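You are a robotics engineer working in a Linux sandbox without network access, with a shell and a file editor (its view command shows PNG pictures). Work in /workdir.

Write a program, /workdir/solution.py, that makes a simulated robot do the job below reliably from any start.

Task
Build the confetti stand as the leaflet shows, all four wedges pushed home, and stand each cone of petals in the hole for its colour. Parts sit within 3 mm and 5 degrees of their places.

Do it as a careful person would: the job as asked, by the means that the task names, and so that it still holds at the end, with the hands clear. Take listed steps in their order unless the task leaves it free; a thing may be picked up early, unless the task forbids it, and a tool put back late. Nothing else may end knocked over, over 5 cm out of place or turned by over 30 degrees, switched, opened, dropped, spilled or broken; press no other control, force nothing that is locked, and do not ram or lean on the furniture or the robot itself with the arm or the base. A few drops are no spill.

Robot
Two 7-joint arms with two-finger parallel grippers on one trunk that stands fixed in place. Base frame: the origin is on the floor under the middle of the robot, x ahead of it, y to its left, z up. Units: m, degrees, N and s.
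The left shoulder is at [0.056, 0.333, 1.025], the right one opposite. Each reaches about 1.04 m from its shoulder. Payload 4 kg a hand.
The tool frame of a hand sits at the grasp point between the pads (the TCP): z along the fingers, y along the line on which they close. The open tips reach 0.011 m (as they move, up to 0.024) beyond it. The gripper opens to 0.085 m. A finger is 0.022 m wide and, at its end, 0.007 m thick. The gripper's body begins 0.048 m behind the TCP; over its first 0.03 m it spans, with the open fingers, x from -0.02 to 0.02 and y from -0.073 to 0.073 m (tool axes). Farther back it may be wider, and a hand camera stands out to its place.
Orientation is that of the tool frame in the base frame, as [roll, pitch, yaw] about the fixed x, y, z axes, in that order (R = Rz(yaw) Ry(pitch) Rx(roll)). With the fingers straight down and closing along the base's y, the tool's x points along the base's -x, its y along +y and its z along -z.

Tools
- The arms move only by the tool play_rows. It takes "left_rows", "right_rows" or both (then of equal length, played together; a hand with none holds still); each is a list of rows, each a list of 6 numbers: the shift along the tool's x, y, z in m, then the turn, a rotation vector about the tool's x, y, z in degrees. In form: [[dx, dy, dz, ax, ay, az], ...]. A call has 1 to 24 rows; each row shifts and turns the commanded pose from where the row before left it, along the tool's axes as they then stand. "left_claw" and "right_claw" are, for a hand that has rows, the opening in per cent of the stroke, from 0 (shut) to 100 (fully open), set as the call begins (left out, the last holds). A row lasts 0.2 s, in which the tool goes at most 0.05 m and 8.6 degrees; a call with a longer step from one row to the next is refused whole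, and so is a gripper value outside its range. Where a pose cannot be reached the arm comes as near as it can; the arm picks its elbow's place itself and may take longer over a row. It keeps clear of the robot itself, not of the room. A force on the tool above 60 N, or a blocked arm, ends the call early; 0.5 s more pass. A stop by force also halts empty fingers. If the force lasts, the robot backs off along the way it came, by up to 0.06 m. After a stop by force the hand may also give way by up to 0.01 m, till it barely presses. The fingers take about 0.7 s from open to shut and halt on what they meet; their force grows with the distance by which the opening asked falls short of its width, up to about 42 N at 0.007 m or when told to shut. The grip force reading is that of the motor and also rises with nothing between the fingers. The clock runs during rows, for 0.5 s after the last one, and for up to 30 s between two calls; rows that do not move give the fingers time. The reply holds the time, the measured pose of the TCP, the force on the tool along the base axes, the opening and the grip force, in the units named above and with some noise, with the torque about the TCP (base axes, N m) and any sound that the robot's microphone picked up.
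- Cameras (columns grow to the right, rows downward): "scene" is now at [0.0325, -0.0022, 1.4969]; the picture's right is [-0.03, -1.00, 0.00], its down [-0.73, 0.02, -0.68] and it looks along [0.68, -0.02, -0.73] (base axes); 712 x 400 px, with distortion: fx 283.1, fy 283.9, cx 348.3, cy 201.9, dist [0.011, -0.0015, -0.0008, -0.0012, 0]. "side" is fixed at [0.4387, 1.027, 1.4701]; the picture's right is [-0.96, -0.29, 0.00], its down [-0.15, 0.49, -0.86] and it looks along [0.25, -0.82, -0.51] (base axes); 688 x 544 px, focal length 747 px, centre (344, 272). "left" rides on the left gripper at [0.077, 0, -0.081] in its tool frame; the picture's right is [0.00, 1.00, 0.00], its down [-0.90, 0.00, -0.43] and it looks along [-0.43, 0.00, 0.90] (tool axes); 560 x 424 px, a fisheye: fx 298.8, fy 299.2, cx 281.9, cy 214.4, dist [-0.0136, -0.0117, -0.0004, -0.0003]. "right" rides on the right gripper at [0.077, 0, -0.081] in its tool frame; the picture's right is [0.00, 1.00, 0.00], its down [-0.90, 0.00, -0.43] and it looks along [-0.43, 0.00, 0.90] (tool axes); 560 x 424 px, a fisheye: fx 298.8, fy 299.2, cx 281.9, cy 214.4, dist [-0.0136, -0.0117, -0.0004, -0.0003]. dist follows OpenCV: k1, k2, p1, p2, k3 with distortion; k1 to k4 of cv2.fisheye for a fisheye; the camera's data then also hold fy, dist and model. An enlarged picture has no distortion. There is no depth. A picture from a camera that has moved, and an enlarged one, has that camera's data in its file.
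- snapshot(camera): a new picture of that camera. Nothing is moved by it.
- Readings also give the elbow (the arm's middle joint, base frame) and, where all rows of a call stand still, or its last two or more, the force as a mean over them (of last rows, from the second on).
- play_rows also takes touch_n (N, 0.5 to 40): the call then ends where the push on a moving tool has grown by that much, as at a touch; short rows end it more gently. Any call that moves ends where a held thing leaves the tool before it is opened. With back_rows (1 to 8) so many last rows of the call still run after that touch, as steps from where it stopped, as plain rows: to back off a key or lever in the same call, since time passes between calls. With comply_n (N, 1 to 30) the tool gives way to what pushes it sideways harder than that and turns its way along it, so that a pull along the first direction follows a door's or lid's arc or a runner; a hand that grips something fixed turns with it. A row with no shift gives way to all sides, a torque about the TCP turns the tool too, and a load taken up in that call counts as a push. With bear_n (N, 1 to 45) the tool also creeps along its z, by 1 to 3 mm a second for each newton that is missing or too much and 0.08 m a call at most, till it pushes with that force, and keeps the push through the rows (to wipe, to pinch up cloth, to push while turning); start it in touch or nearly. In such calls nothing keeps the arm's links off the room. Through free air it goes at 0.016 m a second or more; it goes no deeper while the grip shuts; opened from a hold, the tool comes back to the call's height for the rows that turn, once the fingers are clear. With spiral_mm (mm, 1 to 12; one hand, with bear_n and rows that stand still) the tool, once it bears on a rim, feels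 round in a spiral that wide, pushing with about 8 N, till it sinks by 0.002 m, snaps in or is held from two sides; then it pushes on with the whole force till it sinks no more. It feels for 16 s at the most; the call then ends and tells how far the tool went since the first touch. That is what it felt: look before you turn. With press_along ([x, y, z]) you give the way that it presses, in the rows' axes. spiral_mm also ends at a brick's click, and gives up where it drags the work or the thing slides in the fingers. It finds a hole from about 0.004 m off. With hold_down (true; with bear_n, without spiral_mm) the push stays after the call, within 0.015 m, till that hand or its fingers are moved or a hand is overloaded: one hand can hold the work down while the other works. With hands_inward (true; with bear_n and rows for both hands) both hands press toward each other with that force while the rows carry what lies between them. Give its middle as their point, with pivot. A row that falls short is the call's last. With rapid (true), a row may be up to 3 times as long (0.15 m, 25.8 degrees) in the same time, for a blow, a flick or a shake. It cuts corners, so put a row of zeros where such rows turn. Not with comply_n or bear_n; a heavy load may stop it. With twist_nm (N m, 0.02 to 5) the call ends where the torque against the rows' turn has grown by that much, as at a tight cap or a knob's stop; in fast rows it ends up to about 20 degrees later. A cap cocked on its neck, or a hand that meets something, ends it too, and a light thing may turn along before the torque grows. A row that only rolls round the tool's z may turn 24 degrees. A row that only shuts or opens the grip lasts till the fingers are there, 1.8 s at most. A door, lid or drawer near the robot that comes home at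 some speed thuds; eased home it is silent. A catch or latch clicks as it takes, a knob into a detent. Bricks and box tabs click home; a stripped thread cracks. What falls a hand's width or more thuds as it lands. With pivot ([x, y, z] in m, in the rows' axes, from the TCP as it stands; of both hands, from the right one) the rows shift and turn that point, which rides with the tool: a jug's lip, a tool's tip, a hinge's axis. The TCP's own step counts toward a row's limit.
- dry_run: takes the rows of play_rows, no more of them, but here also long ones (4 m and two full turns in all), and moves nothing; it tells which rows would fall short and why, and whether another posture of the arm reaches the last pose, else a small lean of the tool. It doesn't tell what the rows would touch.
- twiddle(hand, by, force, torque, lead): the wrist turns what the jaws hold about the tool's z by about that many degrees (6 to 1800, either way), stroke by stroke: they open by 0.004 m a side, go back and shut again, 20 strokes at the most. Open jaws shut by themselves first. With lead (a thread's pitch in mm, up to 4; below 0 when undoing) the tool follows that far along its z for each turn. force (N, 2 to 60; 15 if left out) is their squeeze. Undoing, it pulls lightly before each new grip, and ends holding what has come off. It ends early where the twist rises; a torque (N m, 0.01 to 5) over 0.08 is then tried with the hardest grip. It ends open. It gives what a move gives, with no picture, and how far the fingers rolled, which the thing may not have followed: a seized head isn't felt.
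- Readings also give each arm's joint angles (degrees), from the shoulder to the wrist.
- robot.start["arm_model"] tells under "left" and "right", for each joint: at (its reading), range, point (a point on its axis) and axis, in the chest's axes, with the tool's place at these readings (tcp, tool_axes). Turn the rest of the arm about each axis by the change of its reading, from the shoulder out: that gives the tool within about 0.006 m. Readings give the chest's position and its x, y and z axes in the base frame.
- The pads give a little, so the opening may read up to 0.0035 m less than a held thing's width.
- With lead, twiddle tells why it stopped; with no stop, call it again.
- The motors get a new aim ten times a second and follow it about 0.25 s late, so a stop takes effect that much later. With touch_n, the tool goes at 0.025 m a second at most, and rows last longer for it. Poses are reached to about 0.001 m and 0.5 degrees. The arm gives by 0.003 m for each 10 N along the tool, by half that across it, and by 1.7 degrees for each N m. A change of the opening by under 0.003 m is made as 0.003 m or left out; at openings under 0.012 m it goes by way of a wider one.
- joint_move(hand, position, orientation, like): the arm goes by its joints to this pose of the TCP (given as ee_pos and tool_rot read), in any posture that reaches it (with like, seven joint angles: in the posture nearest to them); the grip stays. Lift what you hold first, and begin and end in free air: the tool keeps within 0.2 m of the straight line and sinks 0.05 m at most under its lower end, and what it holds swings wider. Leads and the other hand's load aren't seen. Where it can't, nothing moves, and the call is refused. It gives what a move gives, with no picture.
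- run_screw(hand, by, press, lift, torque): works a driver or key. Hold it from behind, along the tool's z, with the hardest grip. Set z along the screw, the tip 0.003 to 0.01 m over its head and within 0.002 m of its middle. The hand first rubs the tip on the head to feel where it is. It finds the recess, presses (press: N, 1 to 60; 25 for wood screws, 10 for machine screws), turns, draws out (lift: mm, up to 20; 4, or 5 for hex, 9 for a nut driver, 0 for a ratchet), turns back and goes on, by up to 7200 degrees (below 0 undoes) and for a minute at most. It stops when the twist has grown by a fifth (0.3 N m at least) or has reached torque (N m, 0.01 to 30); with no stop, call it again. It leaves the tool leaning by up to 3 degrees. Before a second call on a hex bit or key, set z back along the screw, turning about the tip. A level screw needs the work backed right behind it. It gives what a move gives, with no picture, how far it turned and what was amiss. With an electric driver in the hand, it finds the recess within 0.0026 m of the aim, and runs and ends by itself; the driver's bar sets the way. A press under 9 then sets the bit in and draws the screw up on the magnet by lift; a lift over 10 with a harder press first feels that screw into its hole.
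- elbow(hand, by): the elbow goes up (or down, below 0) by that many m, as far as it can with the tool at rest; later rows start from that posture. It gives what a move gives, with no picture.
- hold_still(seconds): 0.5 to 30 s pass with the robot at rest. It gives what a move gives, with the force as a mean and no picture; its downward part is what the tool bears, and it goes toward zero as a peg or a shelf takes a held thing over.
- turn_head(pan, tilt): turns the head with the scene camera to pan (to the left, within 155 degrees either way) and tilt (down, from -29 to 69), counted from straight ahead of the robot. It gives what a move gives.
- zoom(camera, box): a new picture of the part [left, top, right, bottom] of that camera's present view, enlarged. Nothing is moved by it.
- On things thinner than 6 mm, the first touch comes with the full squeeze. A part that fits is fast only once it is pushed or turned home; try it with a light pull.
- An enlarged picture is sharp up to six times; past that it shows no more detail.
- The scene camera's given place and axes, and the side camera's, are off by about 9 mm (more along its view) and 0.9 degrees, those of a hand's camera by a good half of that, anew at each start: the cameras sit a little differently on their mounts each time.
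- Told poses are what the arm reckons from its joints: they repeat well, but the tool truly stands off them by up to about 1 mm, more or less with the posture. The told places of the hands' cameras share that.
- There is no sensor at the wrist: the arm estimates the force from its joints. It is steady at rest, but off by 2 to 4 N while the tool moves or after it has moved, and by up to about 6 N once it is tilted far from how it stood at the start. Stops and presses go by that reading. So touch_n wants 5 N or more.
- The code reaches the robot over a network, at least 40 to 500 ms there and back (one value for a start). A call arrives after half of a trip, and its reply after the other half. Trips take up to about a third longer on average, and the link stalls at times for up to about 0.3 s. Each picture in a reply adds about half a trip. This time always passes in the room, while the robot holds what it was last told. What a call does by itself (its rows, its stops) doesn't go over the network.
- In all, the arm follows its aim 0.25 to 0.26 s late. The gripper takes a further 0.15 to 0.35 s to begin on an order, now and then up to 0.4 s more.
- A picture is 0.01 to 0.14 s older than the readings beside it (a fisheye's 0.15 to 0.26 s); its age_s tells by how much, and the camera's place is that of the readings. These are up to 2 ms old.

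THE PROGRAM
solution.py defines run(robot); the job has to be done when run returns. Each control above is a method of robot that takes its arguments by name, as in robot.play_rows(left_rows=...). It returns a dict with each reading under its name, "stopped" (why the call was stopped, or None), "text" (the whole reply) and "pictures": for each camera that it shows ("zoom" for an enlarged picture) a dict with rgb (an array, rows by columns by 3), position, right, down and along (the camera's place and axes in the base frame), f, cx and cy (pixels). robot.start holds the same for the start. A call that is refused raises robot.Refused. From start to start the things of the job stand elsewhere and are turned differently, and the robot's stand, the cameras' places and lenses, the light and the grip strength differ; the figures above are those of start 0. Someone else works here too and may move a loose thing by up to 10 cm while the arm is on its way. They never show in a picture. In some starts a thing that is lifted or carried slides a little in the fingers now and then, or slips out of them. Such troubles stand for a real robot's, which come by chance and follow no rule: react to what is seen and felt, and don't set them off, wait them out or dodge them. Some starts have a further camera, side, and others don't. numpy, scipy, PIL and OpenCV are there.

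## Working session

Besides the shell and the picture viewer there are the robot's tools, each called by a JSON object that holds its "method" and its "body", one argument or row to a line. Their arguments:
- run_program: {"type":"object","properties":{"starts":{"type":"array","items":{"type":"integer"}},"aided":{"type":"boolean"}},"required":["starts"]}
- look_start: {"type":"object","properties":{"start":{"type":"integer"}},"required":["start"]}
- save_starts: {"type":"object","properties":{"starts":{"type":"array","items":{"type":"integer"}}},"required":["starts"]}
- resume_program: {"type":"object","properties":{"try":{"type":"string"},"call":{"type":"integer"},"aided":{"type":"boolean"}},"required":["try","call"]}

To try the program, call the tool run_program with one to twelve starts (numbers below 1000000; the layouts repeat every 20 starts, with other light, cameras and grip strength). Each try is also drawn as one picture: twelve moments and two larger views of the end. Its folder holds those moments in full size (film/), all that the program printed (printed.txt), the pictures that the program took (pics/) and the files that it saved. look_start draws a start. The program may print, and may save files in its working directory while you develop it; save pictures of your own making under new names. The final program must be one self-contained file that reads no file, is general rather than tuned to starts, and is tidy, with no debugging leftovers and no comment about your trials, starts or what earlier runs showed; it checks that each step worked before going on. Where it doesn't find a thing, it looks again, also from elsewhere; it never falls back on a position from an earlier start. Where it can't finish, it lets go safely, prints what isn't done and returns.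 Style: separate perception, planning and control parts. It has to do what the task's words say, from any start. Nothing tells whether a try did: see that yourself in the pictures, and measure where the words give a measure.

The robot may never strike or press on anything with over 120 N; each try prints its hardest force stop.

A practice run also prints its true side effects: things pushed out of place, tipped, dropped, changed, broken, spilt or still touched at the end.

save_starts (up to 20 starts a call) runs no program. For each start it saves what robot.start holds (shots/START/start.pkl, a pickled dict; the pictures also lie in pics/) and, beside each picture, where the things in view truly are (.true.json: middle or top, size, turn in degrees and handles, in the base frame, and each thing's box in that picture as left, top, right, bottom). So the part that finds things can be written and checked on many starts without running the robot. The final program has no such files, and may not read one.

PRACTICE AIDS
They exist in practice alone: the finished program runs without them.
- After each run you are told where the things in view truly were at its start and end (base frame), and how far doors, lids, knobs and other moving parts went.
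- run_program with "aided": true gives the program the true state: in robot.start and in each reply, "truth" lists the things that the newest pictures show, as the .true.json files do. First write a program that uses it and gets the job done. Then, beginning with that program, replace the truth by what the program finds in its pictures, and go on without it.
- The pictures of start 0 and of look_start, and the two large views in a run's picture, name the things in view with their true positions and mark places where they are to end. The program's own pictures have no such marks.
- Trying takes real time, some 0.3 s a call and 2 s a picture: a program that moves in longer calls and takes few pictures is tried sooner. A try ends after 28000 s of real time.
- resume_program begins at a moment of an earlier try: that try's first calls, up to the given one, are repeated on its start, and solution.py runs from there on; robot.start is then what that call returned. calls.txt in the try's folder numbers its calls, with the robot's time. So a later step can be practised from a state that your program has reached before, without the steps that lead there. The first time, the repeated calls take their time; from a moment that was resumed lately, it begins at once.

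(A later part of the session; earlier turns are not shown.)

```bash
cd /workdir/dev; cat p3_planning.py
```

```text
# ======================================================================================
# Planning
# ======================================================================================

POSTURES = np.radians([[0, 40, 0, 70, 0, bend, 0] for bend in (40, -40)])    # postures that all others keep close to
EASY = np.radians([100, 130, 80, 150, 110, 115, 125])   # past these angles the arm starts to swing its elbow
HOME = {name: pose(pointing(0, 15), (0.54, y, 1.07)) for name, y in (("left", 0.46), ("right", -0.46))}
HAND_CAMERA = pose(np.array([[0, 1, 0], [-0.9027, 0, -0.4303], [-0.4303, 0, 0.9027]]).T, (0.0767, 0, -0.0812))
TABLE_TOP = Thing("table", Shape([box((-400, 400), (-700, 700), (-40, 0))], spacing=500), shift(0.87, 0, TABLE))
UNSEEN = Shape([box((-300, 300), (-600, 600), (0, 220))], spacing=200)       # kept clear till the kit is found


class Chain:
    """The joints of one arm."""

    def __init__(self, start, name):
        model = start["arm_model"][name]
        chest = pose(np.array(start["chest axes"]).T, start["chest position"])
        self.zero, self.limits = np.radians(model["at"]), np.radians(model["range"])
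        self.points, self.axes = apply(chest, model["point"]), unit(np.array(model["axis"]) @ chest[:3, :3].T)
        self.tool = chest @ pose(Rotation.from_matrix(np.array(model["tool_axes"]).T).as_matrix(), model["tcp"])

    def forward(self, q):
        """The tool's pose, and a point on each joint's axis with that axis."""
        T, points, axes = np.eye(4), [], []
        for point, axis, angle in zip(self.points, self.axes, q - self.zero):
            points.append(apply(T, point))
            axes.append(T[:3, :3] @ axis)
            turn = rot(axis * angle)
            T = T @ pose(turn, point - turn @ point)
        return T @ self.tool, np.array(points), np.array(axes)

    def solve(self, goal, q, rounds=6, relaxing=0):
        """The joint angles for a pose, by least motion from q and drawn back to it at first; None if out of reach."""
        rest = q
        for i in range(rounds):
            T, points, axes = self.forward(q)
            miss = np.r_[goal[:3, 3] - T[:3, 3], 0.3 * rotvec(goal[:3, :3] @ T[:3, :3].T)]
            if i >= relaxing and np.linalg.norm(miss) < 0.5 * MM:
                inside = np.all(q > self.limits[:, 0] + 0.05) and np.all(q < self.limits[:, 1] - 0.05)
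                return q if inside and q[3] > np.radians(14) else None
            slopes = np.vstack([np.cross(axes, T[:3, 3] - points).T, 0.3 * axes.T])
            solver = slopes.T @ np.linalg.inv(slopes @ slopes.T + 1e-4 * np.eye(6))
            step = solver @ miss + (i < relaxing) * (np.eye(7) - solver @ slopes) @ (rest - q) * 0.3
            q = np.clip(q + step * min(1, 0.4 / np.abs(step).max()), *self.limits.T)
        return None

    def posture(self, goal):
        """The easiest posture for a pose; None if there is none."""
        found = []
        for rest in POSTURES:
            q = self.solve(goal, rest, 26, 12)
            if q is not None and strain([q]) < -0.3:
                return q
            found += [] if q is None else [q]
        return min(found, key=lambda q: strain([q]), default=None)

    def swing(self, start, q, goal, end, step):
        """The rows of a move from start to goal in which all joints turn evenly, from the posture q to end."""
        shares = np.linspace(0, 1, 25)
        poses = [self.forward(q + (end - q) * share)[0] for share in shares]
        first, last = start @ inverse(poses[0]), goal @ inverse(poses[-1])
        gone = np.cumsum([0] + [max(np.divide(apart(a, b), (step, 7.5))) for a, b in zip(poses, poses[1:])])
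        return [blend(first, last, share) @ self.forward(q + (end - q) * share)[0]
                for share in np.interp(easing(gone[-1]) * gone[-1], gone, shares)]

    def paths(self, knots, q, step):
        """Yields the rows and postures of ways through the knots: first straight, then with even joint turns."""
        legs = list(zip(knots, knots[1:]))
        for straight in (True, False)[:1 + any(apart(a, b)[1] > 20 for a, b in legs)]:
            poses, postures = [], [q]
            for a, b in legs:
                end = None if straight or apart(a, b)[1] <= 20 else self.posture(b)
                rows = stride(a, b, step) if end is None else self.swing(a, postures[-1], b, end, step)
                followed = self.follow(postures[-1], rows)
                if followed is None:
                    break
                poses, postures = poses + rows, postures + followed
            else:
                yield poses, postures[1:]

    def follow(self, q, poses):
        """The postures along a path that starts from q; None if the arm can't follow it."""
        postures = []
        for T in poses:
            last, q = q, self.solve(T, q)
            if q is None or np.abs(q - last).max() > 0.6:
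                return None
            postures.append(q)
        return postures

    def spheres(self, q):
        """The arm from the shoulder to the gripper's body as spheres."""
        T, points, _ = self.forward(q)
        knots = [points[1], points[3], points[5], apply(T, (0, 0, -0.11))]
        middles = np.vstack([np.linspace(a, b, n) for a, b, n in zip(knots, knots[1:], (11, 9, 6))])
        return np.c_[middles, np.repeat([0.056, 0.05, 0.046], (11, 9, 6))]


def strain(postures):
    """How far the postures go past the easy angles. A nearly straight wrist must not be rolled far either."""
    sizes = np.abs(postures)
    return max((sizes - EASY).max(), (sizes[:, 4] - 2 * sizes[:, 5] - np.radians(45)).max())


def placed(T, spheres):
    return np.c_[apply(T, spheres[:, :3]), spheres[:, 3]]


def gap_between(spheres, others):
    return (cdist(spheres[:, :3], others[:, :3]) - others[:, 3] - spheres[:, 3:]).min()


def easing(length):
    """The share done after each row of a move that starts and ends gently. At full speed it takes length rows."""
    for count in itertools.count(1):
        speeds = np.minimum(1, np.minimum(np.arange(1, count + 1), np.arange(count, 0, -1)) * 0.4)
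        if speeds.sum() >= length:
            return np.cumsum(speeds) / speeds.sum()


def stride(start, end, step=0.045, turn=8.0):
    """The rows of a straight move."""
    return [blend(start, end, share) for share in easing(max(np.divide(apart(start, end), (step, turn))))]


def looking(target, heading, down, distance, roll=0.0):
    """The tool pose from which its camera sees the target just over the fingers."""
    sight = rot_x(12) @ (0, 0, 1)
    tool = pose(pointing(heading, 90 - down + 25.5 - 12))
    ray = (tool @ HAND_CAMERA)[:3, :3] @ sight
    tool[:3, :3] = rot(ray * np.radians(roll)) @ tool[:3, :3]
    tool[:3, 3] = np.asarray(target) - distance * ray - tool[:3, :3] @ HAND_CAMERA[:3, 3]
    return tool


class Grip:
    """A way to hold a part: the tool's pose and the way out from it in the part's frame, and the openings (mm)."""

    def __init__(self, T, way_out, width, opening, squeeze=0):
        self.T, self.way_out = T, np.array(way_out) * MM
        self.width, self.opening, self.squeeze = width * MM, opening * MM, squeeze * MM

    def _like(self, T, way_out):
        return Grip(T, way_out / MM, self.width / MM, self.opening / MM, self.squeeze / MM)

    def leaving(self, way_out):
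        return self._like(self.T, np.array(way_out) * MM)

    def turned(self, turn):
        return self._like(turn @ self.T, turn[:3, :3] @ self.way_out)

    def mirrored(self):
        """The grip as the other hand would take it."""
        mirror = np.diag([1.0, -1.0, 1.0, 1.0])
        return self._like(mirror @ self.T @ mirror, self.way_out * (1, -1, 1))

    def at(self, part_pose, out=0.0):
        return part_pose @ shift(*self.way_out * out) @ self.T

    def approach(self, part_pose):
        return [self.at(part_pose, out) for out in (1, 0.7, 0.4, 0.2, 0)]


def tool_at(position, heading, lean, roll=0.0):
    return pose(pointing(heading, lean, roll), np.array(position) * MM)


def tip_grip(tip, width, opening, way_out=(0, 0, 35)):
    """The grip with the middle between the fingers' ends at that pose."""
    return Grip(tip @ shift(z=-fingertip(width * MM)), way_out, width, opening)


def edge_grips(spots, width, across, normal, thickness, leans=(0,)):
    """Grips for a plate that lies flat: by two opposite edges, from either face, the tips just short of the other."""
    grips = []
    for lean, spot, face, roll in itertools.product(leans, spots, (1, -1), (1, -1)):
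        y, z = roll * np.array(across), face * np.array(normal)
        depth = thickness / 2 - 1 - 11 * np.sin(np.radians(abs(lean)))
        tip = pose(np.c_[np.cross(y, z), y, z] @ rot_y(lean), (spot + z * depth) * MM)
        grips.append(tip_grip(tip, width, width + 10, -45 * z))
    return grips


def side_grip(lean):
    return Grip(tool_at((5, 0, 113), 0, lean), (-35, 0, 45), 9, 32)


def board_grip(y, z, heading=90):
    """By the faces of the rail or the sign, from above."""
    return Grip(tool_at((0, y, z), heading, 25), (0, 0, 55), 5, 24)


def shelf_grip(y, heading=90):
    """By the long edges, from above."""
    return Grip(tool_at((0, y, 7), heading, 10), (0, 0, 50), 56, 69)


def wedge_grip(heading, lean, y=-5.9, width=12, opening=23):
    """By the head's back and front, with one fingertip just over the shank."""
    return tip_grip(tool_at((0, y, 8.7 + 4 * np.tan(np.radians(lean))), heading, lean), width, opening)


def wedge_grips_from_above(up):
    """By two free faces of the head, for a wedge that lies with that axis up."""
    level = WEDGE.resting(up)
    head = apply(level, np.array([0, -5.9, 7.3]) * MM) / MM
    for heading, lean in itertools.product((0, 90, 180, 270), (0, 15)):
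        tip = inverse(level) @ tool_at((*head[:2], 3 + 11 * np.sin(np.radians(lean))), heading, lean)
        if abs(tip[1, 1]) < 0.5:
            yield tip_grip(tip, np.abs(tip[:3, 1]) @ (15.4, 0, 14.6), 26, 35 * np.array(up))


def wedge_grips_to_tip(up):
    """The axis that is up once a wedge has been tipped from that one toward upright, and grips that can do it."""
    if up[0]:
        after, tip, width = UPRIGHT, tool_at((2.3 * up[0], -5.9, 10.4), 90 + 90 * up[0], 45), 12
    elif up[1]:
        after, tip, width = UPRIGHT, tool_at((0, -2.5, 7), -90, 45), 15.4
    else:
        after, tip, width = (0, 1, 0), tool_at((0, -4.8, 5.3), -90, 135), 15.4
    return after, [tip_grip(tip @ pose(rot_z(roll)), width, width + 9, 35 * np.array(up)) for roll in (0, 180)]


def cone_grip(heading, lean, opening=53):
    """By the rim, closing only as far as the paper bears."""
    return Grip(tool_at((0, 0, 0), heading, lean) @ shift(z=-0.008), (0, 0, 50), 41.5, opening, 40.8)


class Handling:
    """How a kind of plate is fitted.

    It goes in with the given hand and grip, or their mirror image; the spare grips only pick it up to hand it over.
    Its seat takes it for the depth at the joints. It is lined up to the tolerance, and the hand stops short of the
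    seat by so much (all mm, in its frame).
    """

    def __init__(self, hand, grip, spares, depth, joints, tolerance, short=-1):
        self.uses = [(hand, grip), ("left" if hand == "right" else "right", grip.mirrored())]
        self.spares, self.depth, self.joints, self.tolerance = spares, depth * MM, np.array(joints) * MM, tolerance
        self.short = short * MM


def board_spares(height):
    return [board_grip(y, z, heading) for y, z, heading in itertools.product((-85, 85), [height], (90, -90))] \
        + edge_grips([(0, end * y, height / 2) for y in (85, 45, 112, 138) for end in (-1, 1)],
                     height, (0, 0, 1), (1, 0, 0), 5)


SIDE_SPARES = [*edge_grips([(-81, 0, 18)], 36, (0, 0, 1), (0, 1, 0), 9, (0, -15, 15)),
               *edge_grips([(78.1, 0, 152)], 24, (1, 0, 0), (0, 1, 0), 9, (0, -15, 15, -30, 30)),
               *(Grip(tool_at((78, 0, 175), heading, lean), (0, 0, 50), 9, 28)
                 for lean in (0, 30) for heading in (0, 180))]
BOARD_JOINTS = [(0, -SPAN, 0), (0, SPAN, 0)]

HANDLING = {
    "side": Handling("right", side_grip(50), SIDE_SPARES, TENON_DEPTH, [(0, 0, -5)], (1.5, 1.5, 2.5)),
    "rail": Handling("right", board_grip(-10, 40), board_spares(30), 26, BOARD_JOINTS, (1.3, 1.2, 2.5)),
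    "shelf": Handling("left", Grip(tool_at((-21, 24, -4.5), 0, 90, -90), (-50, 0, 0), 9, 22),
                      [shelf_grip(y, heading) for y in (-80, 80) for heading in (90, -90)]
                      + edge_grips([(0, y, -4.5) for y in (-72, 72)], 56, (1, 0, 0), (0, 0, 1), 9),
                      TAB_HEIGHT, [(0, -SPAN, -9), (0, SPAN, -9)], (1.5, 0.5, 2)),
    "sign": Handling("left", Grip(tool_at((0, 10, 26), 0, 82, -90) @ shift(z=-0.010), (-50, 0, 0), 52, 63),
                     board_spares(52), 25.6, BOARD_JOINTS, (1.3, 1.2, 2.5), short=3),
}

PULLING_GAP = 0.02

# Where the middle of a part may be when it changes hands, and how it may be turned there, the least turned first.
MEETING_SPOTS = [(0.67, 0, 0.967), (0.58, 0, 1.0)]
MEETING_TURNS = sorted((rot_z(yaw) @ rot_y(pitch) @ rot_x(roll) for yaw in range(-135, 181, 45)
                        for pitch in (0, -45, 45) for roll in (0, -45, 45, -90, 90)), key=lambda turn: -np.trace(turn))


class Planner:
    """Finds poses and routes that keep an arm and its load clear of the things and of the other arm."""
    MARGIN, ARMS_APART = 0.02, 0.015

    def __init__(self, arms, things):
        self.arms, self.things = arms, things
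        self.random = np.random.default_rng(0)

    def other(self, arm):
        return next(other for other in self.arms if other is not arm)

    def room(self, arm, poses, postures, gap, load=None, ignore=(), alone=False):
        """The clearance at each pose. The load is a shape with its pose in the tool frame."""
        hand = hand_spheres(gap)
        if load is not None:
            skin = apply(load[1], load[0].skin())
            hand = np.vstack([hand, np.c_[skin, np.zeros(len(skin))]])
        spheres = np.vstack([np.vstack([placed(T, hand), arm.chain.spheres(q)]) for T, q in zip(poses, postures)])
        obstacles = [thing for thing in [TABLE_TOP, *self.things] if thing is not arm.held and thing not in ignore]
        room = np.min([distances(spheres[:, :3], thing) for thing in obstacles], 0) - spheres[:, 3]
        if not alone:
            body = self.other(arm).spheres()
            near = np.flatnonzero(np.all((spheres[:, :3] > body[:, :3].min(0) - 0.16)
                                         & (spheres[:, :3] < body[:, :3].max(0) + 0.16), 1))
            between = (cdist(spheres[near, :3], body[:, :3]) - body[:, 3]).min(1) - spheres[near, 3]
            room[near] = np.minimum(room[near], between - self.ARMS_APART)
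        return room.reshape(len(poses), -1).min(1)

    def ease(self, arm, poses, gap, ignore=()):
        """How well the arm gets through some poses that follow each other closely, the other arm left aside:
        the least clearance, up to 4 mm, less something for a strained posture. Over 0 will do."""
        first = arm.chain.posture(poses[0])
        postures = None if first is None else arm.chain.follow(first, poses)
        if postures is None:
            return -1.0
        room = self.room(arm, poses, postures, gap, None, ignore, alone=True).min()
        return min(room, 4 * MM) - 5 * MM * max(0, strain(postures) + 0.3)

    def fit(self, arm, grip, part, part_pose, opening=None):
        """The ease with which the arm gets at the part, were it at that pose."""
        if grip.at(part_pose)[2, 2] > 0.35:
            return -1.0
        return self.ease(arm, grip.approach(part_pose), opening or grip.opening, ignore=[part])

    def pick(self, parts, uses, seat):
        """The first of the uses (arm, grip) that can take one of the parts as it is, with that part and its pose.

        Earlier parts are preferred, and poses that have to turn less on the way to the seat.
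        """
        for arm, grip in uses:
            options = [(min(ease, 3 * MM) - 0.3 * MM * k - 5e-6 * apart(part.T @ turn, seat)[1], part, part.T @ turn)
                       for k, part in enumerate(parts) for turn in SYMMETRIES[part.name]
                       if (ease := self.fit(arm, grip, part, part.T @ turn)) > 0]
            if options:
                return arm, grip, *max(options, key=lambda option: option[0])[1:]
        return None

    def cone_slants(self, arm, seat, ignore):
        """The headings and leans of the hand with which it can stand a cone in that seat, the roomiest first."""
        def ease(slant):
            way = [cone_grip(*slant).at(seat, out) for out in (2.2, 1.4, 0.7, 0.3, 0)]
            return round(self.ease(arm, way, 0.047, ignore), 4)

        slants = [max(((heading, lean) for heading in (-40, -30, -50, -20, -60)), key=ease)
                  for lean in (40, 30, 50, 60)]
        return [slant for slant in sorted(slants, key=lambda slant: -ease(slant)) if ease(slant) > -2 * MM]

    def pick_to_pass(self, parts, uses, spares):
        """Like pick, for a grip from which the part can be handed over to one of the uses."""
        for least in (1.5 * MM, 0):
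            for (taker, _), part in itertools.product(uses, parts):
                arm = self.other(taker)
                for grip in spares:
                    if self.fit(arm, grip, part, part.T) > least and any(self.meetings(arm, grip, part, uses)):
                        return arm, grip, part, part.T
        return None

    def clearing(self, part, spares):
        """A way to pull a plate that lies hemmed in to where a hand can grip it, with two fingertips on its face.

        Returns the arm and the tool's poses at the start and at the end of the pull, or None.
        """
        others = [thing for thing in self.things if thing is not part and not thing.lost]
        normal = part.T[:3, :3] @ part.up

        def room(T):
            return min(distances(apply(T, part.shape.skin()), thing).min() for thing in others)

        lengthwise = part.T[:3, np.argmax(np.ptp(part.shape.corners, axis=0))]
        heading = np.degrees(np.arctan2(lengthwise[1], lengthwise[0]))
        face = part.middle + normal * np.ptp(part.shape.corners @ part.up) / 2
        presses = [pose(pointing(heading + turn, 0), face + aside * lengthwise) @ pose(rot_y(lean))
                   @ shift(z=-fingertip(PULLING_GAP) - 0.011 * np.sin(np.radians(abs(lean))))
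                   for aside in (0, -0.05, 0.05) for lean in (0, -20, 20) for turn in (90, -90, 0, 180)]
        tightest = min(room(part.T), 0) - MM
        for length, turn in itertools.product((0.025, 0.05, 0.075, 0.1, 0.13), range(0, 360, 6)):
            move = length * rot_z(heading + turn)[:, 0]
            end = shift(*move) @ part.laid
            worth_trying = turn % 30 == 0 or not 12 < turn % 180 < 168
            well_on_table = np.all(np.abs(part.middle + move - (0.76, 0, 0))[:2] <= (0.2, 0.52))
            passed = [end, *(shift(*move * k / 4) @ part.T for k in (1, 2, 3))]
            if not worth_trying or not well_on_table or any(room(T) < tightest for T in passed):
                continue
            if any(self.fit(arm, grip, part, end) > 2.5 * MM for arm in self.arms[::-1] for grip in spares):
                sunk = move + (end - part.T)[2] @ (*part.shape.middle, 1) * np.array([0, 0, 1])
                for arm, start in itertools.product(self.arms[::-1], presses):
                    way = [shift(z=0.04) @ start, *(shift(*sunk * share) @ start for share in (0, 0.3, 0.6, 1))]
                    if self.ease(arm, [shift(z=0.002) @ T for T in way], PULLING_GAP, [part]) > MM:
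                        return arm, start, shift(*move) @ start
        return None

    def meetings(self, giver, giving, part, uses):
        """Yields ways to pass a part to the other hand: its grip, a turn of the part's frame, and that frame's pose."""
        taker = self.other(giver)

        def body(arm, grip, T):
            tool = grip.at(T)
            outward = tool[1, 2] * np.sign(HOME[arm.name][1, 3])
            if tool[0, 2] < -0.35 or outward > 0.5 or self.fit(arm, grip, part, T) <= 0:
                return None
            q, hand = arm.chain.posture(tool), hand_spheres(grip.opening)
            if q is None:
                return None
            return np.vstack([placed(tool, hand), placed(grip.at(T, 1), hand), arm.chain.spheres(q)])

        for rotation, spot in itertools.product(MEETING_TURNS, MEETING_SPOTS):
            T = pose(rotation, spot - rotation @ part.shape.middle)
            for taking in (grip for arm, grip in uses if arm is taker):
                receiving = body(taker, taking, T)
                for turn in SYMMETRIES[part.name] if receiving is not None else ():
                    passing = body(giver, giving.turned(inverse(turn)), T)
                    if passing is not None and gap_between(passing, receiving) > self.ARMS_APART + 2 * MM:
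                        yield taking, turn, T

    def route(self, arm, goal, step, gap):
        """The rows of a clear way from where the arm is to the goal; None if there is none."""
        load = None if arm.held is None else (arm.held.shape, arm.grip)
        end = arm.chain.posture(goal)
        if end is None or self.room(arm, [goal], [end], gap, load)[0] < 0:
            return None
        unavoidable, found = max(strain([arm.q, end]), -0.4), []
        for vias in self._detours(arm, goal):
            for poses, postures in arm.chain.paths([arm.T, *vias, goal], arm.q, step):
                if self._spills(arm, poses):
                    continue
                room = self.room(arm, [arm.T, *poses], [arm.q, *postures], gap, load)
                gone = np.cumsum([apart(a, b)[0] for a, b in zip([arm.T, *poses], poses)])
                wanted = np.minimum(room[0] + 0.1 * gone, max(room[-1], 2 * MM) + 0.1 * (gone[-1] - gone)) - 2 * MM
                if np.all(room[1:] >= np.minimum(wanted, self.MARGIN)):
                    excess = max(0, strain(postures) - unavoidable) \
                        + max(0, strain(postures[-1:]) - max(strain([end]), -0.4))
                    found.append((excess + 0.01 * len(poses), poses))
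                    if excess < 0.2:
                        return poses
            if len(found) > 5:
                break
        return min(found, key=lambda entry: entry[0])[1] if found else None

    @staticmethod
    def _spills(arm, poses):
        """Whether a cone would lean further on the way than at its ends."""
        if arm.held is None or arm.held.name != "cone":
            return False
        upright = [(T @ arm.grip)[2, 2] for T in [arm.T, *poses]]
        return min(upright) < min(upright[0], upright[-1]) - 0.03

    def _detours(self, arm, goal):
        start = arm.T
        yield []
        for height in max(start[2, 3], goal[2, 3]) + np.array([0.0, 0.04, 0.09, 0.15]):
            for back, nearer in ((0, 0), (0.06, 0), (0, 0.09)):
                ends = [T @ shift(z=-back) for T in (start, goal)]
                over = [shift(-nearer * (T[0, 3] > 0.7), 0, max(0, height - T[2, 3])) @ T for T in ends]
                knots = [start, ends[0], *over, ends[1], goal]
                yield [b for a, b in zip(knots, knots[1:-1]) if apart(a, b)[0] > 2 * MM and apart(b, goal)[0] > 2 * MM]
        for attempt in range(80):
            ends = [pose(None, self.random.uniform((-0.1, -0.04, 0), (0, 0.04, 0.15))) @ T for T in (start, goal)]
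            middle = blend(blend(start, goal, self.random.uniform(0.3, 0.7)), HOME[arm.name], self.random.uniform())
            yield [ends[0], middle, ends[1]] if attempt % 2 else ends

    def viewpoint(self, arm, target, choices, eyes=()):
        """The first of the choices (heading, angle down, distance) from which the arm has a free sight of the target
        and leaves that of the other eyes free."""
        for choice in choices:
            T = looking(target, *choice)
            postures = arm.chain.follow(arm.q, stride(arm.T, T, 0.06, 10))
            if postures is None or strain(postures) > 0 or self.room(arm, [T], postures[-1:], arm.gap)[0] < self.MARGIN:
                continue
            q = postures[-1]
            body = np.vstack([placed(T, hand_spheres(arm.gap)), arm.chain.spheres(q)])
            worker = self.other(arm)
            if gap_between(body, worker.spheres()) < 0.06 \
                    or (worker.held and (distances(body[:, :3], worker.held) - body[:, 3]).min() < 0.05):
                continue
            sights = [((T @ HAND_CAMERA)[:3, 3], worker.spheres()), *((eye, body) for eye in eyes)]
            if all(sight_lengths(eye, unit(target - eye)[None], spheres + (0, 0, 0, 0.008))[0]
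                   > np.linalg.norm(target - eye) for eye, spheres in sights):
                return T
        return None
```

```bash
cd /workdir/dev; cat p4_control.py p5_bench.py
```

```text
# ======================================================================================
# Control
# ======================================================================================

STROKE = 0.085
LIGHTEST_GRIP = 0.45                                 # N
LOAD_LEFT = "the held thing left"


class Mishap(Exception):
    """A step did not go as planned."""


class Arm:
    """One arm's latest readings, and what it holds."""

    def __init__(self, name, start):
        self.name, self.chain = name, Chain(start, name)
        self.offset = np.eye(4)                      # from the told pose to the one that the pictures show
        self.held, self.way, self.grip = None, None, None   # a thing, the Grip that took it, its pose in the tool frame
        self.read(start)
        self.aim = self.told

    def read(self, reply):
        reading = {key[len(self.name) + 1:]: value for key, value in reply.items() if key.startswith(self.name)}
        self.told = pose(Rotation.from_euler("xyz", reading["tool_rot"], degrees=True).as_matrix(), reading["ee_pos"])
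        self.q = np.radians(reading["joint angles"])
        self.gap, self.effort = reading["finger_gap"], reading["gripper_force"]
        self.set_offset(self.offset)

    def set_offset(self, offset):
        self.offset, self.T = offset, offset @ self.told
        if self.held is not None:
            self.held.T = self.T @ self.grip

    def hold(self, thing, way):
        self.held, self.way, self.grip = thing, way, inverse(self.T) @ thing.T

    def let_go(self):
        self.held, self.way, self.grip = None, None, None

    def miss_load(self):
        """Gives up what the hand held for lost, somewhere between here and where it came from."""
        thing, self.aim = self.held, self.told
        thing.lost_at, thing.T = thing.middle, thing.origin
        self.let_go()
        raise Mishap(f"the {thing.name} slipped out of the fingers")

    def spheres(self):
        return np.vstack([placed(self.T, hand_spheres(self.gap)), self.chain.spheres(self.q)])


class Machine:
    """Moves the arms and takes pictures."""

    def __init__(self, robot, things):
        self.robot = robot
        self.left, self.right = self.arms = [Arm(name, robot.start) for name in ("left", "right")]
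        self.planner = Planner(self.arms, things)
        self.lenses = {name: robot.start["pictures"][name] for name in ("scene", "left", "right")}
        self.mounts = {name: np.eye(4) for name in self.lenses}

    def _read(self, reply):
        for arm in self.arms:
            arm.read(reply)
        for arm in self.arms:
            told = f"({arm.name} hand): {LOAD_LEFT}" in (reply["stopped"] or "")
            if arm.held is not None and (told or arm.gap < 0.0015):
                arm.miss_load()
        return reply["stopped"]

    def play(self, arm, poses, rest=0, opening=None, **options):
        """Plays one row for each pose, then some that stand still. Returns why it was stopped, or None."""
        aims = [arm.aim] + [inverse(arm.offset) @ T for T in poses]
        aims += aims[-1:] * rest
        steps = [inverse(a) @ b for a, b in zip(aims, aims[1:])]
        rows = [[*step[:3, 3].tolist(), *np.degrees(rotvec(step[:3, :3])).tolist()] for step in steps]
        if opening is not None:
            options[arm.name + "_claw"] = float(np.clip(100 * opening / STROKE, 0, 100))
        stopped = None
        for part in np.array_split(rows, -(-len(rows) // 24)):
            stopped = stopped or self._read(self.robot.play_rows(**{arm.name + "_rows": part.tolist()}, **options))
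        if stopped and LOAD_LEFT in stopped and poses:      # an empty hand: what it touched has fallen away
            arm.aim = arm.told
            passed = np.argmin([apart(arm.T, T)[0] + 0.005 * apart(arm.T, T)[1] for T in poses])
            remaining = stride(arm.T, poses[passed], 0.02) + list(poses[passed + 1:])
            return self.play(arm, remaining, rest, opening, **options)
        distance, angle = apart(aims[-1], arm.told)
        arm.aim = arm.told if stopped or distance > 0.9 * MM or angle > 0.45 else aims[-1]
        return stopped

    def line(self, arm, goal, step=0.02, **options):
        """A straight move that may be stopped."""
        return self.play(arm, stride(arm.offset @ arm.aim, goal, step, min(7.0, 300 * step)), **options)

    def go(self, arm, goal, step=0.02, **options):
        """A straight move that has to arrive."""
        self._arrive(arm, goal, self.line(arm, goal, step, **options))

    def feel(self, arm, goal, step, force=10):
        """A straight move that ends early where the tool is stopped twice in the same place. Returns whether it was."""
        for _ in range(4):
            before = arm.T
            if not self.line(arm, goal, step, rest=1, touch_n=force):
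                return False
            if apart(before, arm.T)[0] < 1.5 * MM:
                break
        return True

    def _arrive(self, arm, goal, stopped):
        def short(distance, angle):
            return apart(arm.T, goal)[0] > distance or apart(arm.T, goal)[1] > angle

        if not stopped and short(3 * MM, 1.5) and not short(0.04, 20):
            stopped = self.line(arm, goal, 0.01, rest=2)
        if stopped or short(5 * MM, 2.5):
            raise Mishap(f"the {arm.name} arm did not get there: {stopped or 'it fell short'}")

    def reach(self, arm, goal, rest=0, opening=None):
        """Goes to the goal through free air. Returns False, without moving, if there is no way."""
        poses = self.planner.route(arm, goal, 0.044 if arm.held is None else 0.032, opening or arm.gap)
        if poses is not None:
            far = apart(arm.T, goal)[0] > 0.15
            self._arrive(arm, goal, self.play(arm, poses, rest, opening))
            if far:
                arm.set_offset(np.eye(4))
        return poses is not None

    def travel(self, arm, goal, rest=0, opening=None):
        """Goes to the goal through free air, with the other arm sent home if it is in the way."""
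        if self.reach(arm, goal, rest, opening):
            return
        other = self.planner.other(arm)
        if other.held is not None or self.at_home(other) or not self.reach(other, HOME[other.name]) \
                or not self.reach(arm, goal, rest, opening):
            raise Mishap(f"no free way for the {arm.name} arm")

    def at_home(self, arm):
        distance, angle = apart(arm.T, HOME[arm.name])
        return distance < 0.01 and angle < 5

    def withdraw(self, arm):
        """Takes an empty hand back along its fingers, out of whatever it was doing."""
        if not self.at_home(arm):
            if arm.gap < 0.004:
                self.fingers(arm, 0.014)
            if self.planner.room(arm, [arm.T], [arm.q], arm.gap)[0] < 0.03:
                self.line(arm, arm.T @ shift(z=-0.06), 0.015)

    def stand_by(self, arm):
        """Takes a hand with its load toward its home without turning it, as far as there is a way."""
        for share in (0.8, 0.5):
            if self.reach(arm, pose(arm.T[:3, :3], blend(arm.T, HOME[arm.name], share)[:3, 3])):
                return

    def home(self, arm):
        """Parks the arm, and brings its joints back to their usual posture if they have drifted."""
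        goal = HOME[arm.name]
        if not self.at_home(arm):
            self.travel(arm, goal)
        usual = arm.chain.posture(goal)
        if np.abs(arm.q - usual).max() > np.radians(25):
            try:
                self._read(self.robot.joint_move(
                    hand=arm.name, position=goal[:3, 3].tolist(), like=np.degrees(usual).tolist(),
                    orientation=Rotation.from_matrix(goal[:3, :3]).as_euler("xyz", degrees=True).tolist()))
                arm.aim = arm.told
            except self.robot.Refused:
                pass

    def unwind(self, arm):
        """Lifts the hand and rolls its last joint to the middle of its range."""
        self.go(arm, shift(z=max(0, HOME[arm.name][2, 3] - arm.T[2, 3])) @ arm.T, 0.04)
        axis = arm.chain.forward(arm.q)[2][6]
        roll = -np.degrees(arm.q[6]) * np.sign(axis @ arm.T[:3, 2])
        start = arm.offset @ arm.aim
        self.play(arm, [start @ pose(rot_z(angle)) for angle in np.linspace(0, roll, 11)[1:]])

    def fingers(self, arm, opening):
        return self.play(arm, [], rest=1, opening=opening)

    def squeezes(self, arm):
        """Whether the fingers press on something, by the mean of a few readings."""
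        efforts = []
        for _ in range(3):
            self.play(arm, [], rest=1)
            efforts.append(arm.effort)
        return np.mean(efforts) > LIGHTEST_GRIP

    def pinch(self, arm, opening):
        """Closes on paper: to that opening, then afresh and ever a little further till the fingers just press."""
        for further in (0, 0.15, 0.3, 0.45, 0.7, 1.0):
            self.fingers(arm, opening - further * MM)
            if self.squeezes(arm):
                return
            self.fingers(arm, opening + 0.004)

    def face(self, pan, tilt):
        self._read(self.robot.turn_head(pan=pan, tilt=tilt))
        self.lenses["scene"] = self.robot.snapshot(camera="scene")["pictures"]["scene"]

    def eye(self, camera):
        """The pose of a camera."""
        if camera == "scene":
            return camera_pose(self.lenses["scene"]) @ self.mounts[camera]
        return getattr(self, camera).told @ HAND_CAMERA @ self.mounts[camera]

    def zoom(self, camera, points, margin=0.01):
        """An enlarged view of the points, or None if the camera doesn't have them in sight."""
        lens = self.lenses[camera]
        size = np.array(lens["rgb"].shape[1::-1])
        local = apply(inverse(self.eye(camera)), np.reshape(points, (-1, 3)))
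        off_axis = np.arctan2(np.linalg.norm(local[:, :2], axis=1), local[:, 2])
        spread = off_axis if lens.get("model") == "fisheye" else np.tan(np.minimum(off_axis, 1.3))
        pixels = lens["f"] * spread[:, None] * unit(local[:, :2]) + (lens["cx"], lens["cy"])
        slack = lens["f"] * margin / np.linalg.norm(local, axis=1).mean()
        low, high = np.maximum(pixels.min(0) - slack, 0), np.minimum(pixels.max(0) + slack, size)
        if np.any(high - low < 4):
            return None
        half = np.minimum(np.maximum((high - low) / 2, size / 14), size / 2)
        middle = np.clip((low + high) / 2, half, size - half)
        reply = self.robot.zoom(camera=camera, box=np.r_[np.ceil(middle - half), np.floor(middle + half)].tolist())
        offset = np.eye(4) if camera == "scene" else getattr(self, camera).offset
        return View(camera, reply["pictures"]["zoom"], offset, self.mounts[camera],
                    np.vstack([arm.spheres() for arm in self.arms]))


# ======================================================================================
# Keeping track of the things
# ======================================================================================

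SLIDING_IN_HAND = (4, 0.5, 4, 0.7, 4, 0.7)           # spreads for Freedom
ARM_ADRIFT = (1.2, 1.2, 1.2, 0.1, 0.1, 0.1)
FIRM_IN_HAND = (0.3, 0.15, 0.3, 0.15, 0.3, 0.15)
IN_PLACE = (0.5, 0.4, 0.2, 0.25, 0.1, 0.2)
NEAR, WIDE, DRIFTED = (2, 1.3, 0.8), (5, 3, 1.5, 0.8), (1.5, 0.8)   # how far (mm) the rounds of a fit look for edges
LANDMARKS = ("carrier", "base")                      # what the cameras are calibrated on
SEEN = 0.45                                          # the share of its edges by which a thing counts as seen


def around(point, half):
    return np.asarray(point) + half * np.vstack([np.eye(3), -np.eye(3)])


def surroundings(things, margin):
    """Points that span the things with a level margin."""
    corners = np.vstack([thing.corners for thing in things])
    return np.vstack([corners + (x, y, 0) for x in (-margin, margin) for y in (-margin, margin)])


class Bench:
    """Where the things are, in groups that stand together, and the looks that keep this up to date."""

    def __init__(self, robot):
        self.things, self.groups = [], []
        self.machine = Machine(robot, self.things)

    def add(self, group):
        self.things += group
        self.groups.append(group)
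        return group

    def named(self, name):
        return [thing for thing in self.things if thing.name == name]

    def group_of(self, thing):
        return next(group for group in self.groups if thing in group)

    def regroup(self, thing, carrier=None):
        """From now on the thing stands with the carrier, or alone."""
        self.group_of(thing).remove(thing)
        self.groups[:] = [group for group in self.groups if group]
        if carrier is None:
            self.groups.append([thing])
        else:
            self.group_of(carrier).append(thing)

    def others(self, things):
        return [thing for thing in self.things if thing not in things and not thing.lost]

    def present(self, thing):
        """The thing's group without those that are lost."""
        return [other for other in self.group_of(thing) if not other.lost]

    def views(self, cameras, *regions):
        views = [self.machine.zoom(camera, region) for camera in cameras for region in regions]
        return [view for view in views if view is not None]

    def hover(self, target, distance, downs=(80, 65, 50)):
        """Brings the camera of a free hand to where it sees the target. Returns a list with that camera, or without."""
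        machine = self.machine
        for arm in machine.arms[::1 if target[1] > 0 else -1]:
            choices = [(heading, down, distance) for down in downs for heading in (0, -35, 35, -70, 70)]
            T = None if arm.held else machine.planner.viewpoint(arm, target, choices)
            if T is not None and machine.reach(arm, T, rest=3):
                return [arm.name]
        return []

    def find_kit(self, turn):
        """Finds the carriers with their parts, if turned by less than turn, and calibrates the cameras on two."""
        machine, table = self.machine, self.machine.zoom("scene", TABLE_AREA)
        groups = {}
        for name, (shape, height, heading, parts) in KIT.items():
            level = flat(0, 0, TABLE + height, heading)
            group = [Thing(name, shape, level)] + [Thing(part, form, level @ place) for part, form, place in parts]
            share = locate([table], group, TABLE_SPOTS, 0.16, turn, 0.008, spread=(20, 20, 15, 0.8, 0.8, 5))
            if share < 0.25 and name in LANDMARKS:
                raise Mishap(f"the {name} is not to be seen")
            T = group[0].T
            move_all(group, flat(T[0, 3], T[1, 3], level[2, 3], yaw_of(T)) @ inverse(T))
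            groups[name] = group
        self.things.clear()
        self.groups.clear()
        for group in groups.values():
            self.add(group)

        pair = [groups[name] for name in LANDMARKS]
        region = np.vstack([thing.corners for group in pair for thing in group])
        views = [machine.zoom("scene", region, 0.04)]
        for arm, sign in ((machine.right, 1), (machine.left, -1)):
            for heading, down in ((70, 62), (30, 88), (-15, 72)):
                if any(machine.reach(arm, looking(region.mean(0), sign * heading, down, distance), rest=3)
                       for distance in (0.36, 0.40, 0.44)):
                    views += self.views([arm.name], region)
            machine.home(arm)
        mounts, share = calibrate(views, pair, self.things)
        if share < 0.55 or min(sum(view.camera == arm.name for view in views) for arm in machine.arms) < 2:
            raise Mishap("the cameras' pictures don't agree")
        machine.mounts.update(mounts)
        for group in self.groups:
            if group not in pair and not self.refind(group, 0.09, 25):
                raise Mishap(f"the {group[0].name} is not where it was")

    def find_wedges(self, count):
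        """Finds the wedges that lie on the table; those that don't show count as lost."""
        spots = wedge_spots(self.machine.zoom("scene", TABLE_AREA), self.things)[:count + 4]
        for _ in range(count):
            found = [wedge.middle for wedge in self.named("wedge") if not wedge.lost]
            wedge = Thing("wedge", WEDGE, shift(z=TABLE))
            wedge.lost_at = np.mean(found or TABLE_AREA, 0)
            while spots and wedge.lost:
                spot = spots.pop(0)
                if locate(self.views(["scene"], around(spot, 0.03)), [wedge], [spot], 0.012, 180, 0.002,
                          self.others([])) > 0.7:
                    wedge.lost_at = None
            self.add([wedge])

    def refind(self, group, span, turn, cameras=("scene",)):
        """Looks for a group of things near where it was, and returns whether it is seen."""
        known, before = [thing for thing in group if not thing.lost], [thing.T for thing in group]
        views = self.views(cameras, surroundings(known, span))
        staying = overall(adjust(views, known, [sliding(known, ON_TABLE)], self.others(known), NEAR)), known[0].T
        for view in views:
            view.explain(self.others(group))
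        tolerance = np.clip(known[0].shape.radius / 15, 0.0025, 0.006)
        moved = locate(views, known, [known[0].middle], span, turn, tolerance, self.others(known)) - 0.02, known[0].T
        share, T = max(staying, moved, key=lambda fit: fit[0])
        move = T @ inverse(before[group.index(known[0])]) if share > SEEN else np.eye(4)
        for thing, frame in zip(group, before):
            thing.T = move @ frame
        return share > SEEN

    def review(self):
        """Looks over all that no hand holds, follows what has been moved, and seeks what is lost."""
        for group in self.groups:
            first = group[0]
            if first.name not in RESTS and not self.refind(group, 0.12, 45) and len(group) > 1:
                self.refind(group, 0.12, 45, ["scene", *self.hover(first.middle, 0.4)])
        lost = [thing for thing in self.things if thing.lost]
        for thing in lost:
            self.retrace(thing)
        held = [arm.held for arm in self.machine.arms]
        for group in [group for group in self.groups if group[0].name != "base" and group[0] not in held + lost]:
            parts = [thing for thing in group if thing.name in RESTS and thing not in lost]
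            if parts:
                views = self.views(["scene"], surroundings(group, 0.02))
                support = adjust(views, parts, [sliding(parts, ON_TABLE)], self.others([]), NEAR)
                for part, (share, count) in support.items():
                    part.lost_at = part.middle if count > 60 and share < SEEN else None
        for thing in [thing for thing in self.things if thing.lost and thing not in lost]:
            self.retrace(thing)

    def retrace(self, thing):
        """Looks for a lost thing near where it was last and where it was taken from, and then all over the table."""
        before, places = thing.T, []
        for T in [before] + [thing.origin] * (thing.origin is not None and thing.origin is not before):
            middle = apply(T, thing.shape.middle)
            way = thing.lost_at - middle
            places.append((T, middle + way * min(0.5, 0.06 / (np.linalg.norm(way[:2]) + MM))))
        nearest_first = sorted(TABLE_SPOTS, key=lambda spot: np.linalg.norm(spot - thing.lost_at[:2]))
        places += [(before, np.r_[spot, TABLE]) for spot in [thing.lost_at[:2], *nearest_first]]
        if self.seek_wedge(thing) if thing.name == "wedge" else any(self.seek(thing, *place) for place in places):
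            thing.lost_at = None
            if misplacement(thing, before).max() > 3 * MM:
                self.regroup(thing)
        else:
            thing.T = before

    def seek(self, thing, standing, spot):
        """Looks round a spot for a plate or a cone, from the head and from above: as it stood, or however it fell."""
        scenery, radius, thing.T = self.others([thing]), thing.shape.radius, standing
        region = around(spot, radius + 0.12)
        region[:, 2] = np.clip(region[:, 2], TABLE, TABLE + 0.2)
        views = self.views(["scene"], region)
        cameras = self.hover(np.r_[spot[:2], TABLE + 0.04], 0.42)
        views += self.views(cameras, region)
        for view in views:
            view.explain(scenery, thing.paint)
        tolerance = min(0.006, radius / 18)
        share = locate_fallen(views, thing, [standing], thing.middle, 0.02, 10, tolerance / 2, scenery, ANYHOW)
        fits = [(share, thing.T)]
        if share < 0.82:
            rises = [TRAY_HEIGHT] * (thing.name == "cone") + [2, 18]
            starts = [flat(0, 0, TABLE + rise * MM, yaw_of(standing)) @ thing.shape.resting(up)
                      for up in RESTS[thing.name] for rise in rises] + [standing]
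            share = locate_fallen(views, thing, starts, spot, 0.14, 180, tolerance, scenery, ANYHOW, 0.78)
            fits.append((share, thing.T))
        share, thing.T = max(fits, key=lambda fit: fit[0])
        if share < 0.5:
            return False
        views = self.views(["scene", *cameras], surroundings([thing], 0.01))
        adjust(views, [thing], [sliding([thing], ANYHOW)], scenery, NEAR)
        if misplacement(thing, thing.laid).max() < 3.5 * MM:
            thing.T = thing.laid
        return thing.name != "sign" or face_sign(views[::-1], thing, scenery)

    def seek_wedge(self, wedge):
        """Looks for a wedge by its colour, from the head and then from above, and checks how it lies from close by."""
        scenery, last = self.others([wedge]), wedge.T

        def lying(views, spot):
            starts = [shift(z=spot[2] - 0.007) @ WEDGE.resting(up) for up in RESTS["wedge"]]
            return locate_fallen(views, wedge, [*starts, last], spot, 0.012, 180, 0.002, scenery, ON_TABLE)

        for place in [None, wedge.lost_at[:2], *TABLE_SPOTS]:
            cameras = ["scene"] if place is None else self.hover(np.r_[place, TABLE], 0.4)
            for view in self.views(cameras, TABLE_AREA if place is None else around(np.r_[place, TABLE], 0.22)):
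                for spot in wedge_spots(view, scenery)[:4]:
                    region = around(spot, 0.03)
                    views = self.views(["scene"], region)
                    views += self.views(self.hover(spot, 0.22), region)
                    share, level = lying(views, spot), wedge.T
                    askew = overall(adjust(views, [wedge], [sliding([wedge], ANYHOW)], scenery, WIDE))
                    if askew < share + 0.08:
                        wedge.T = level
                    if max(share, askew) > 0.55:
                        return True
        return False

    def measure(self, views, things, hand=None, free=(), slid=False):
        """Fits the things to the views, and with them where each hand truly is and how it holds its part.

        Free things may have left their group a little; with slid, a held part may be anywhere on the pads.
        As the edges of thin plates are easily mistaken for each other, the best of several fits is kept.
        """
        arms = [arm for arm in self.machine.arms
                if arm is hand or arm.held in things or any(view.camera == arm.name for view in views)]
        tools = {arm: Thing("tool", None, arm.T) for arm in arms}
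        held = {arm.held: arm for arm in arms if arm.held in things}
        groups = [group for group in self.groups if group[0] not in held and any(thing in things for thing in group)]
        expected = {item: item.T for item in [*views, *self.things, *tools.values()]}
        fits = []

        def put(poses):
            for item, T in poses.items():
                item.T = T

        def fit(reaches, apiece=False):
            freedoms = [Freedom([thing], (2, 2, 2, 1, 1, 1)) for thing in free]
            for arm, tool in tools.items():
                load = [arm.held] if arm.held in held else []
                freedoms.append(Freedom(load, SLIDING_IN_HAND if slid else FIRM_IN_HAND, tool))
                riding = [view for view in views if view.camera == arm.name]
                freedoms.append(Freedom([tool, *load, *riding], ARM_ADRIFT, tool))
                freedoms[-1].moved = inverse(arm.told) @ tool.T
            for group in groups:
                freedoms.append(sliding(group, (4, 4, 0.1, 0, 0, 2 if len(group) > 1 else 5)))
                freedoms += [Freedom([thing], IN_PLACE) for thing in group[1:] if thing in things]
            if apiece:
                matches = [match for view in views for body in bodies for match in matches_alone(
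                    view, body, self.others([]), 0 if body[0] in held and held[body[0]].name == view.camera else 0.008)]
                adjust(views, things, freedoms, [], (10, 5, 2.5, 1.2), matches or [])
            support = adjust(views, things, freedoms, self.others([]), reaches)
            score = sum(count * (share - 0.4) for share, count in support.values())
            fits.append((score - 10 * len(fits), support, {item: item.T for item in expected}))
            fits.sort(key=lambda entry: -entry[0])

        bodies = [[part] for part in held] + [[thing for thing in group if thing in things] for group in groups]
        for start in ((NEAR,), (WIDE,), (DRIFTED, True)):
            put(expected)
            fit(*start)
        for part, arm in held.items() if slid else ():
            put(expected)
            own = [view for view in views if view.camera == arm.name] or views
            pads, span = arm.T @ pose(rot_x(90)), min(0.02, part.shape.radius / 3)
            move_all([part], search(views, [part], pads, span, 20, 0.002, self.others([part]))[0][1])
            fit(DRIFTED, True)
        put(fits[0][2])
        for arm, tool in tools.items():
            if arm.held in held:
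                arm.grip = inverse(tool.T) @ arm.held.T
            arm.set_offset(tool.T @ inverse(arm.told))
        return fits[0][1]
```

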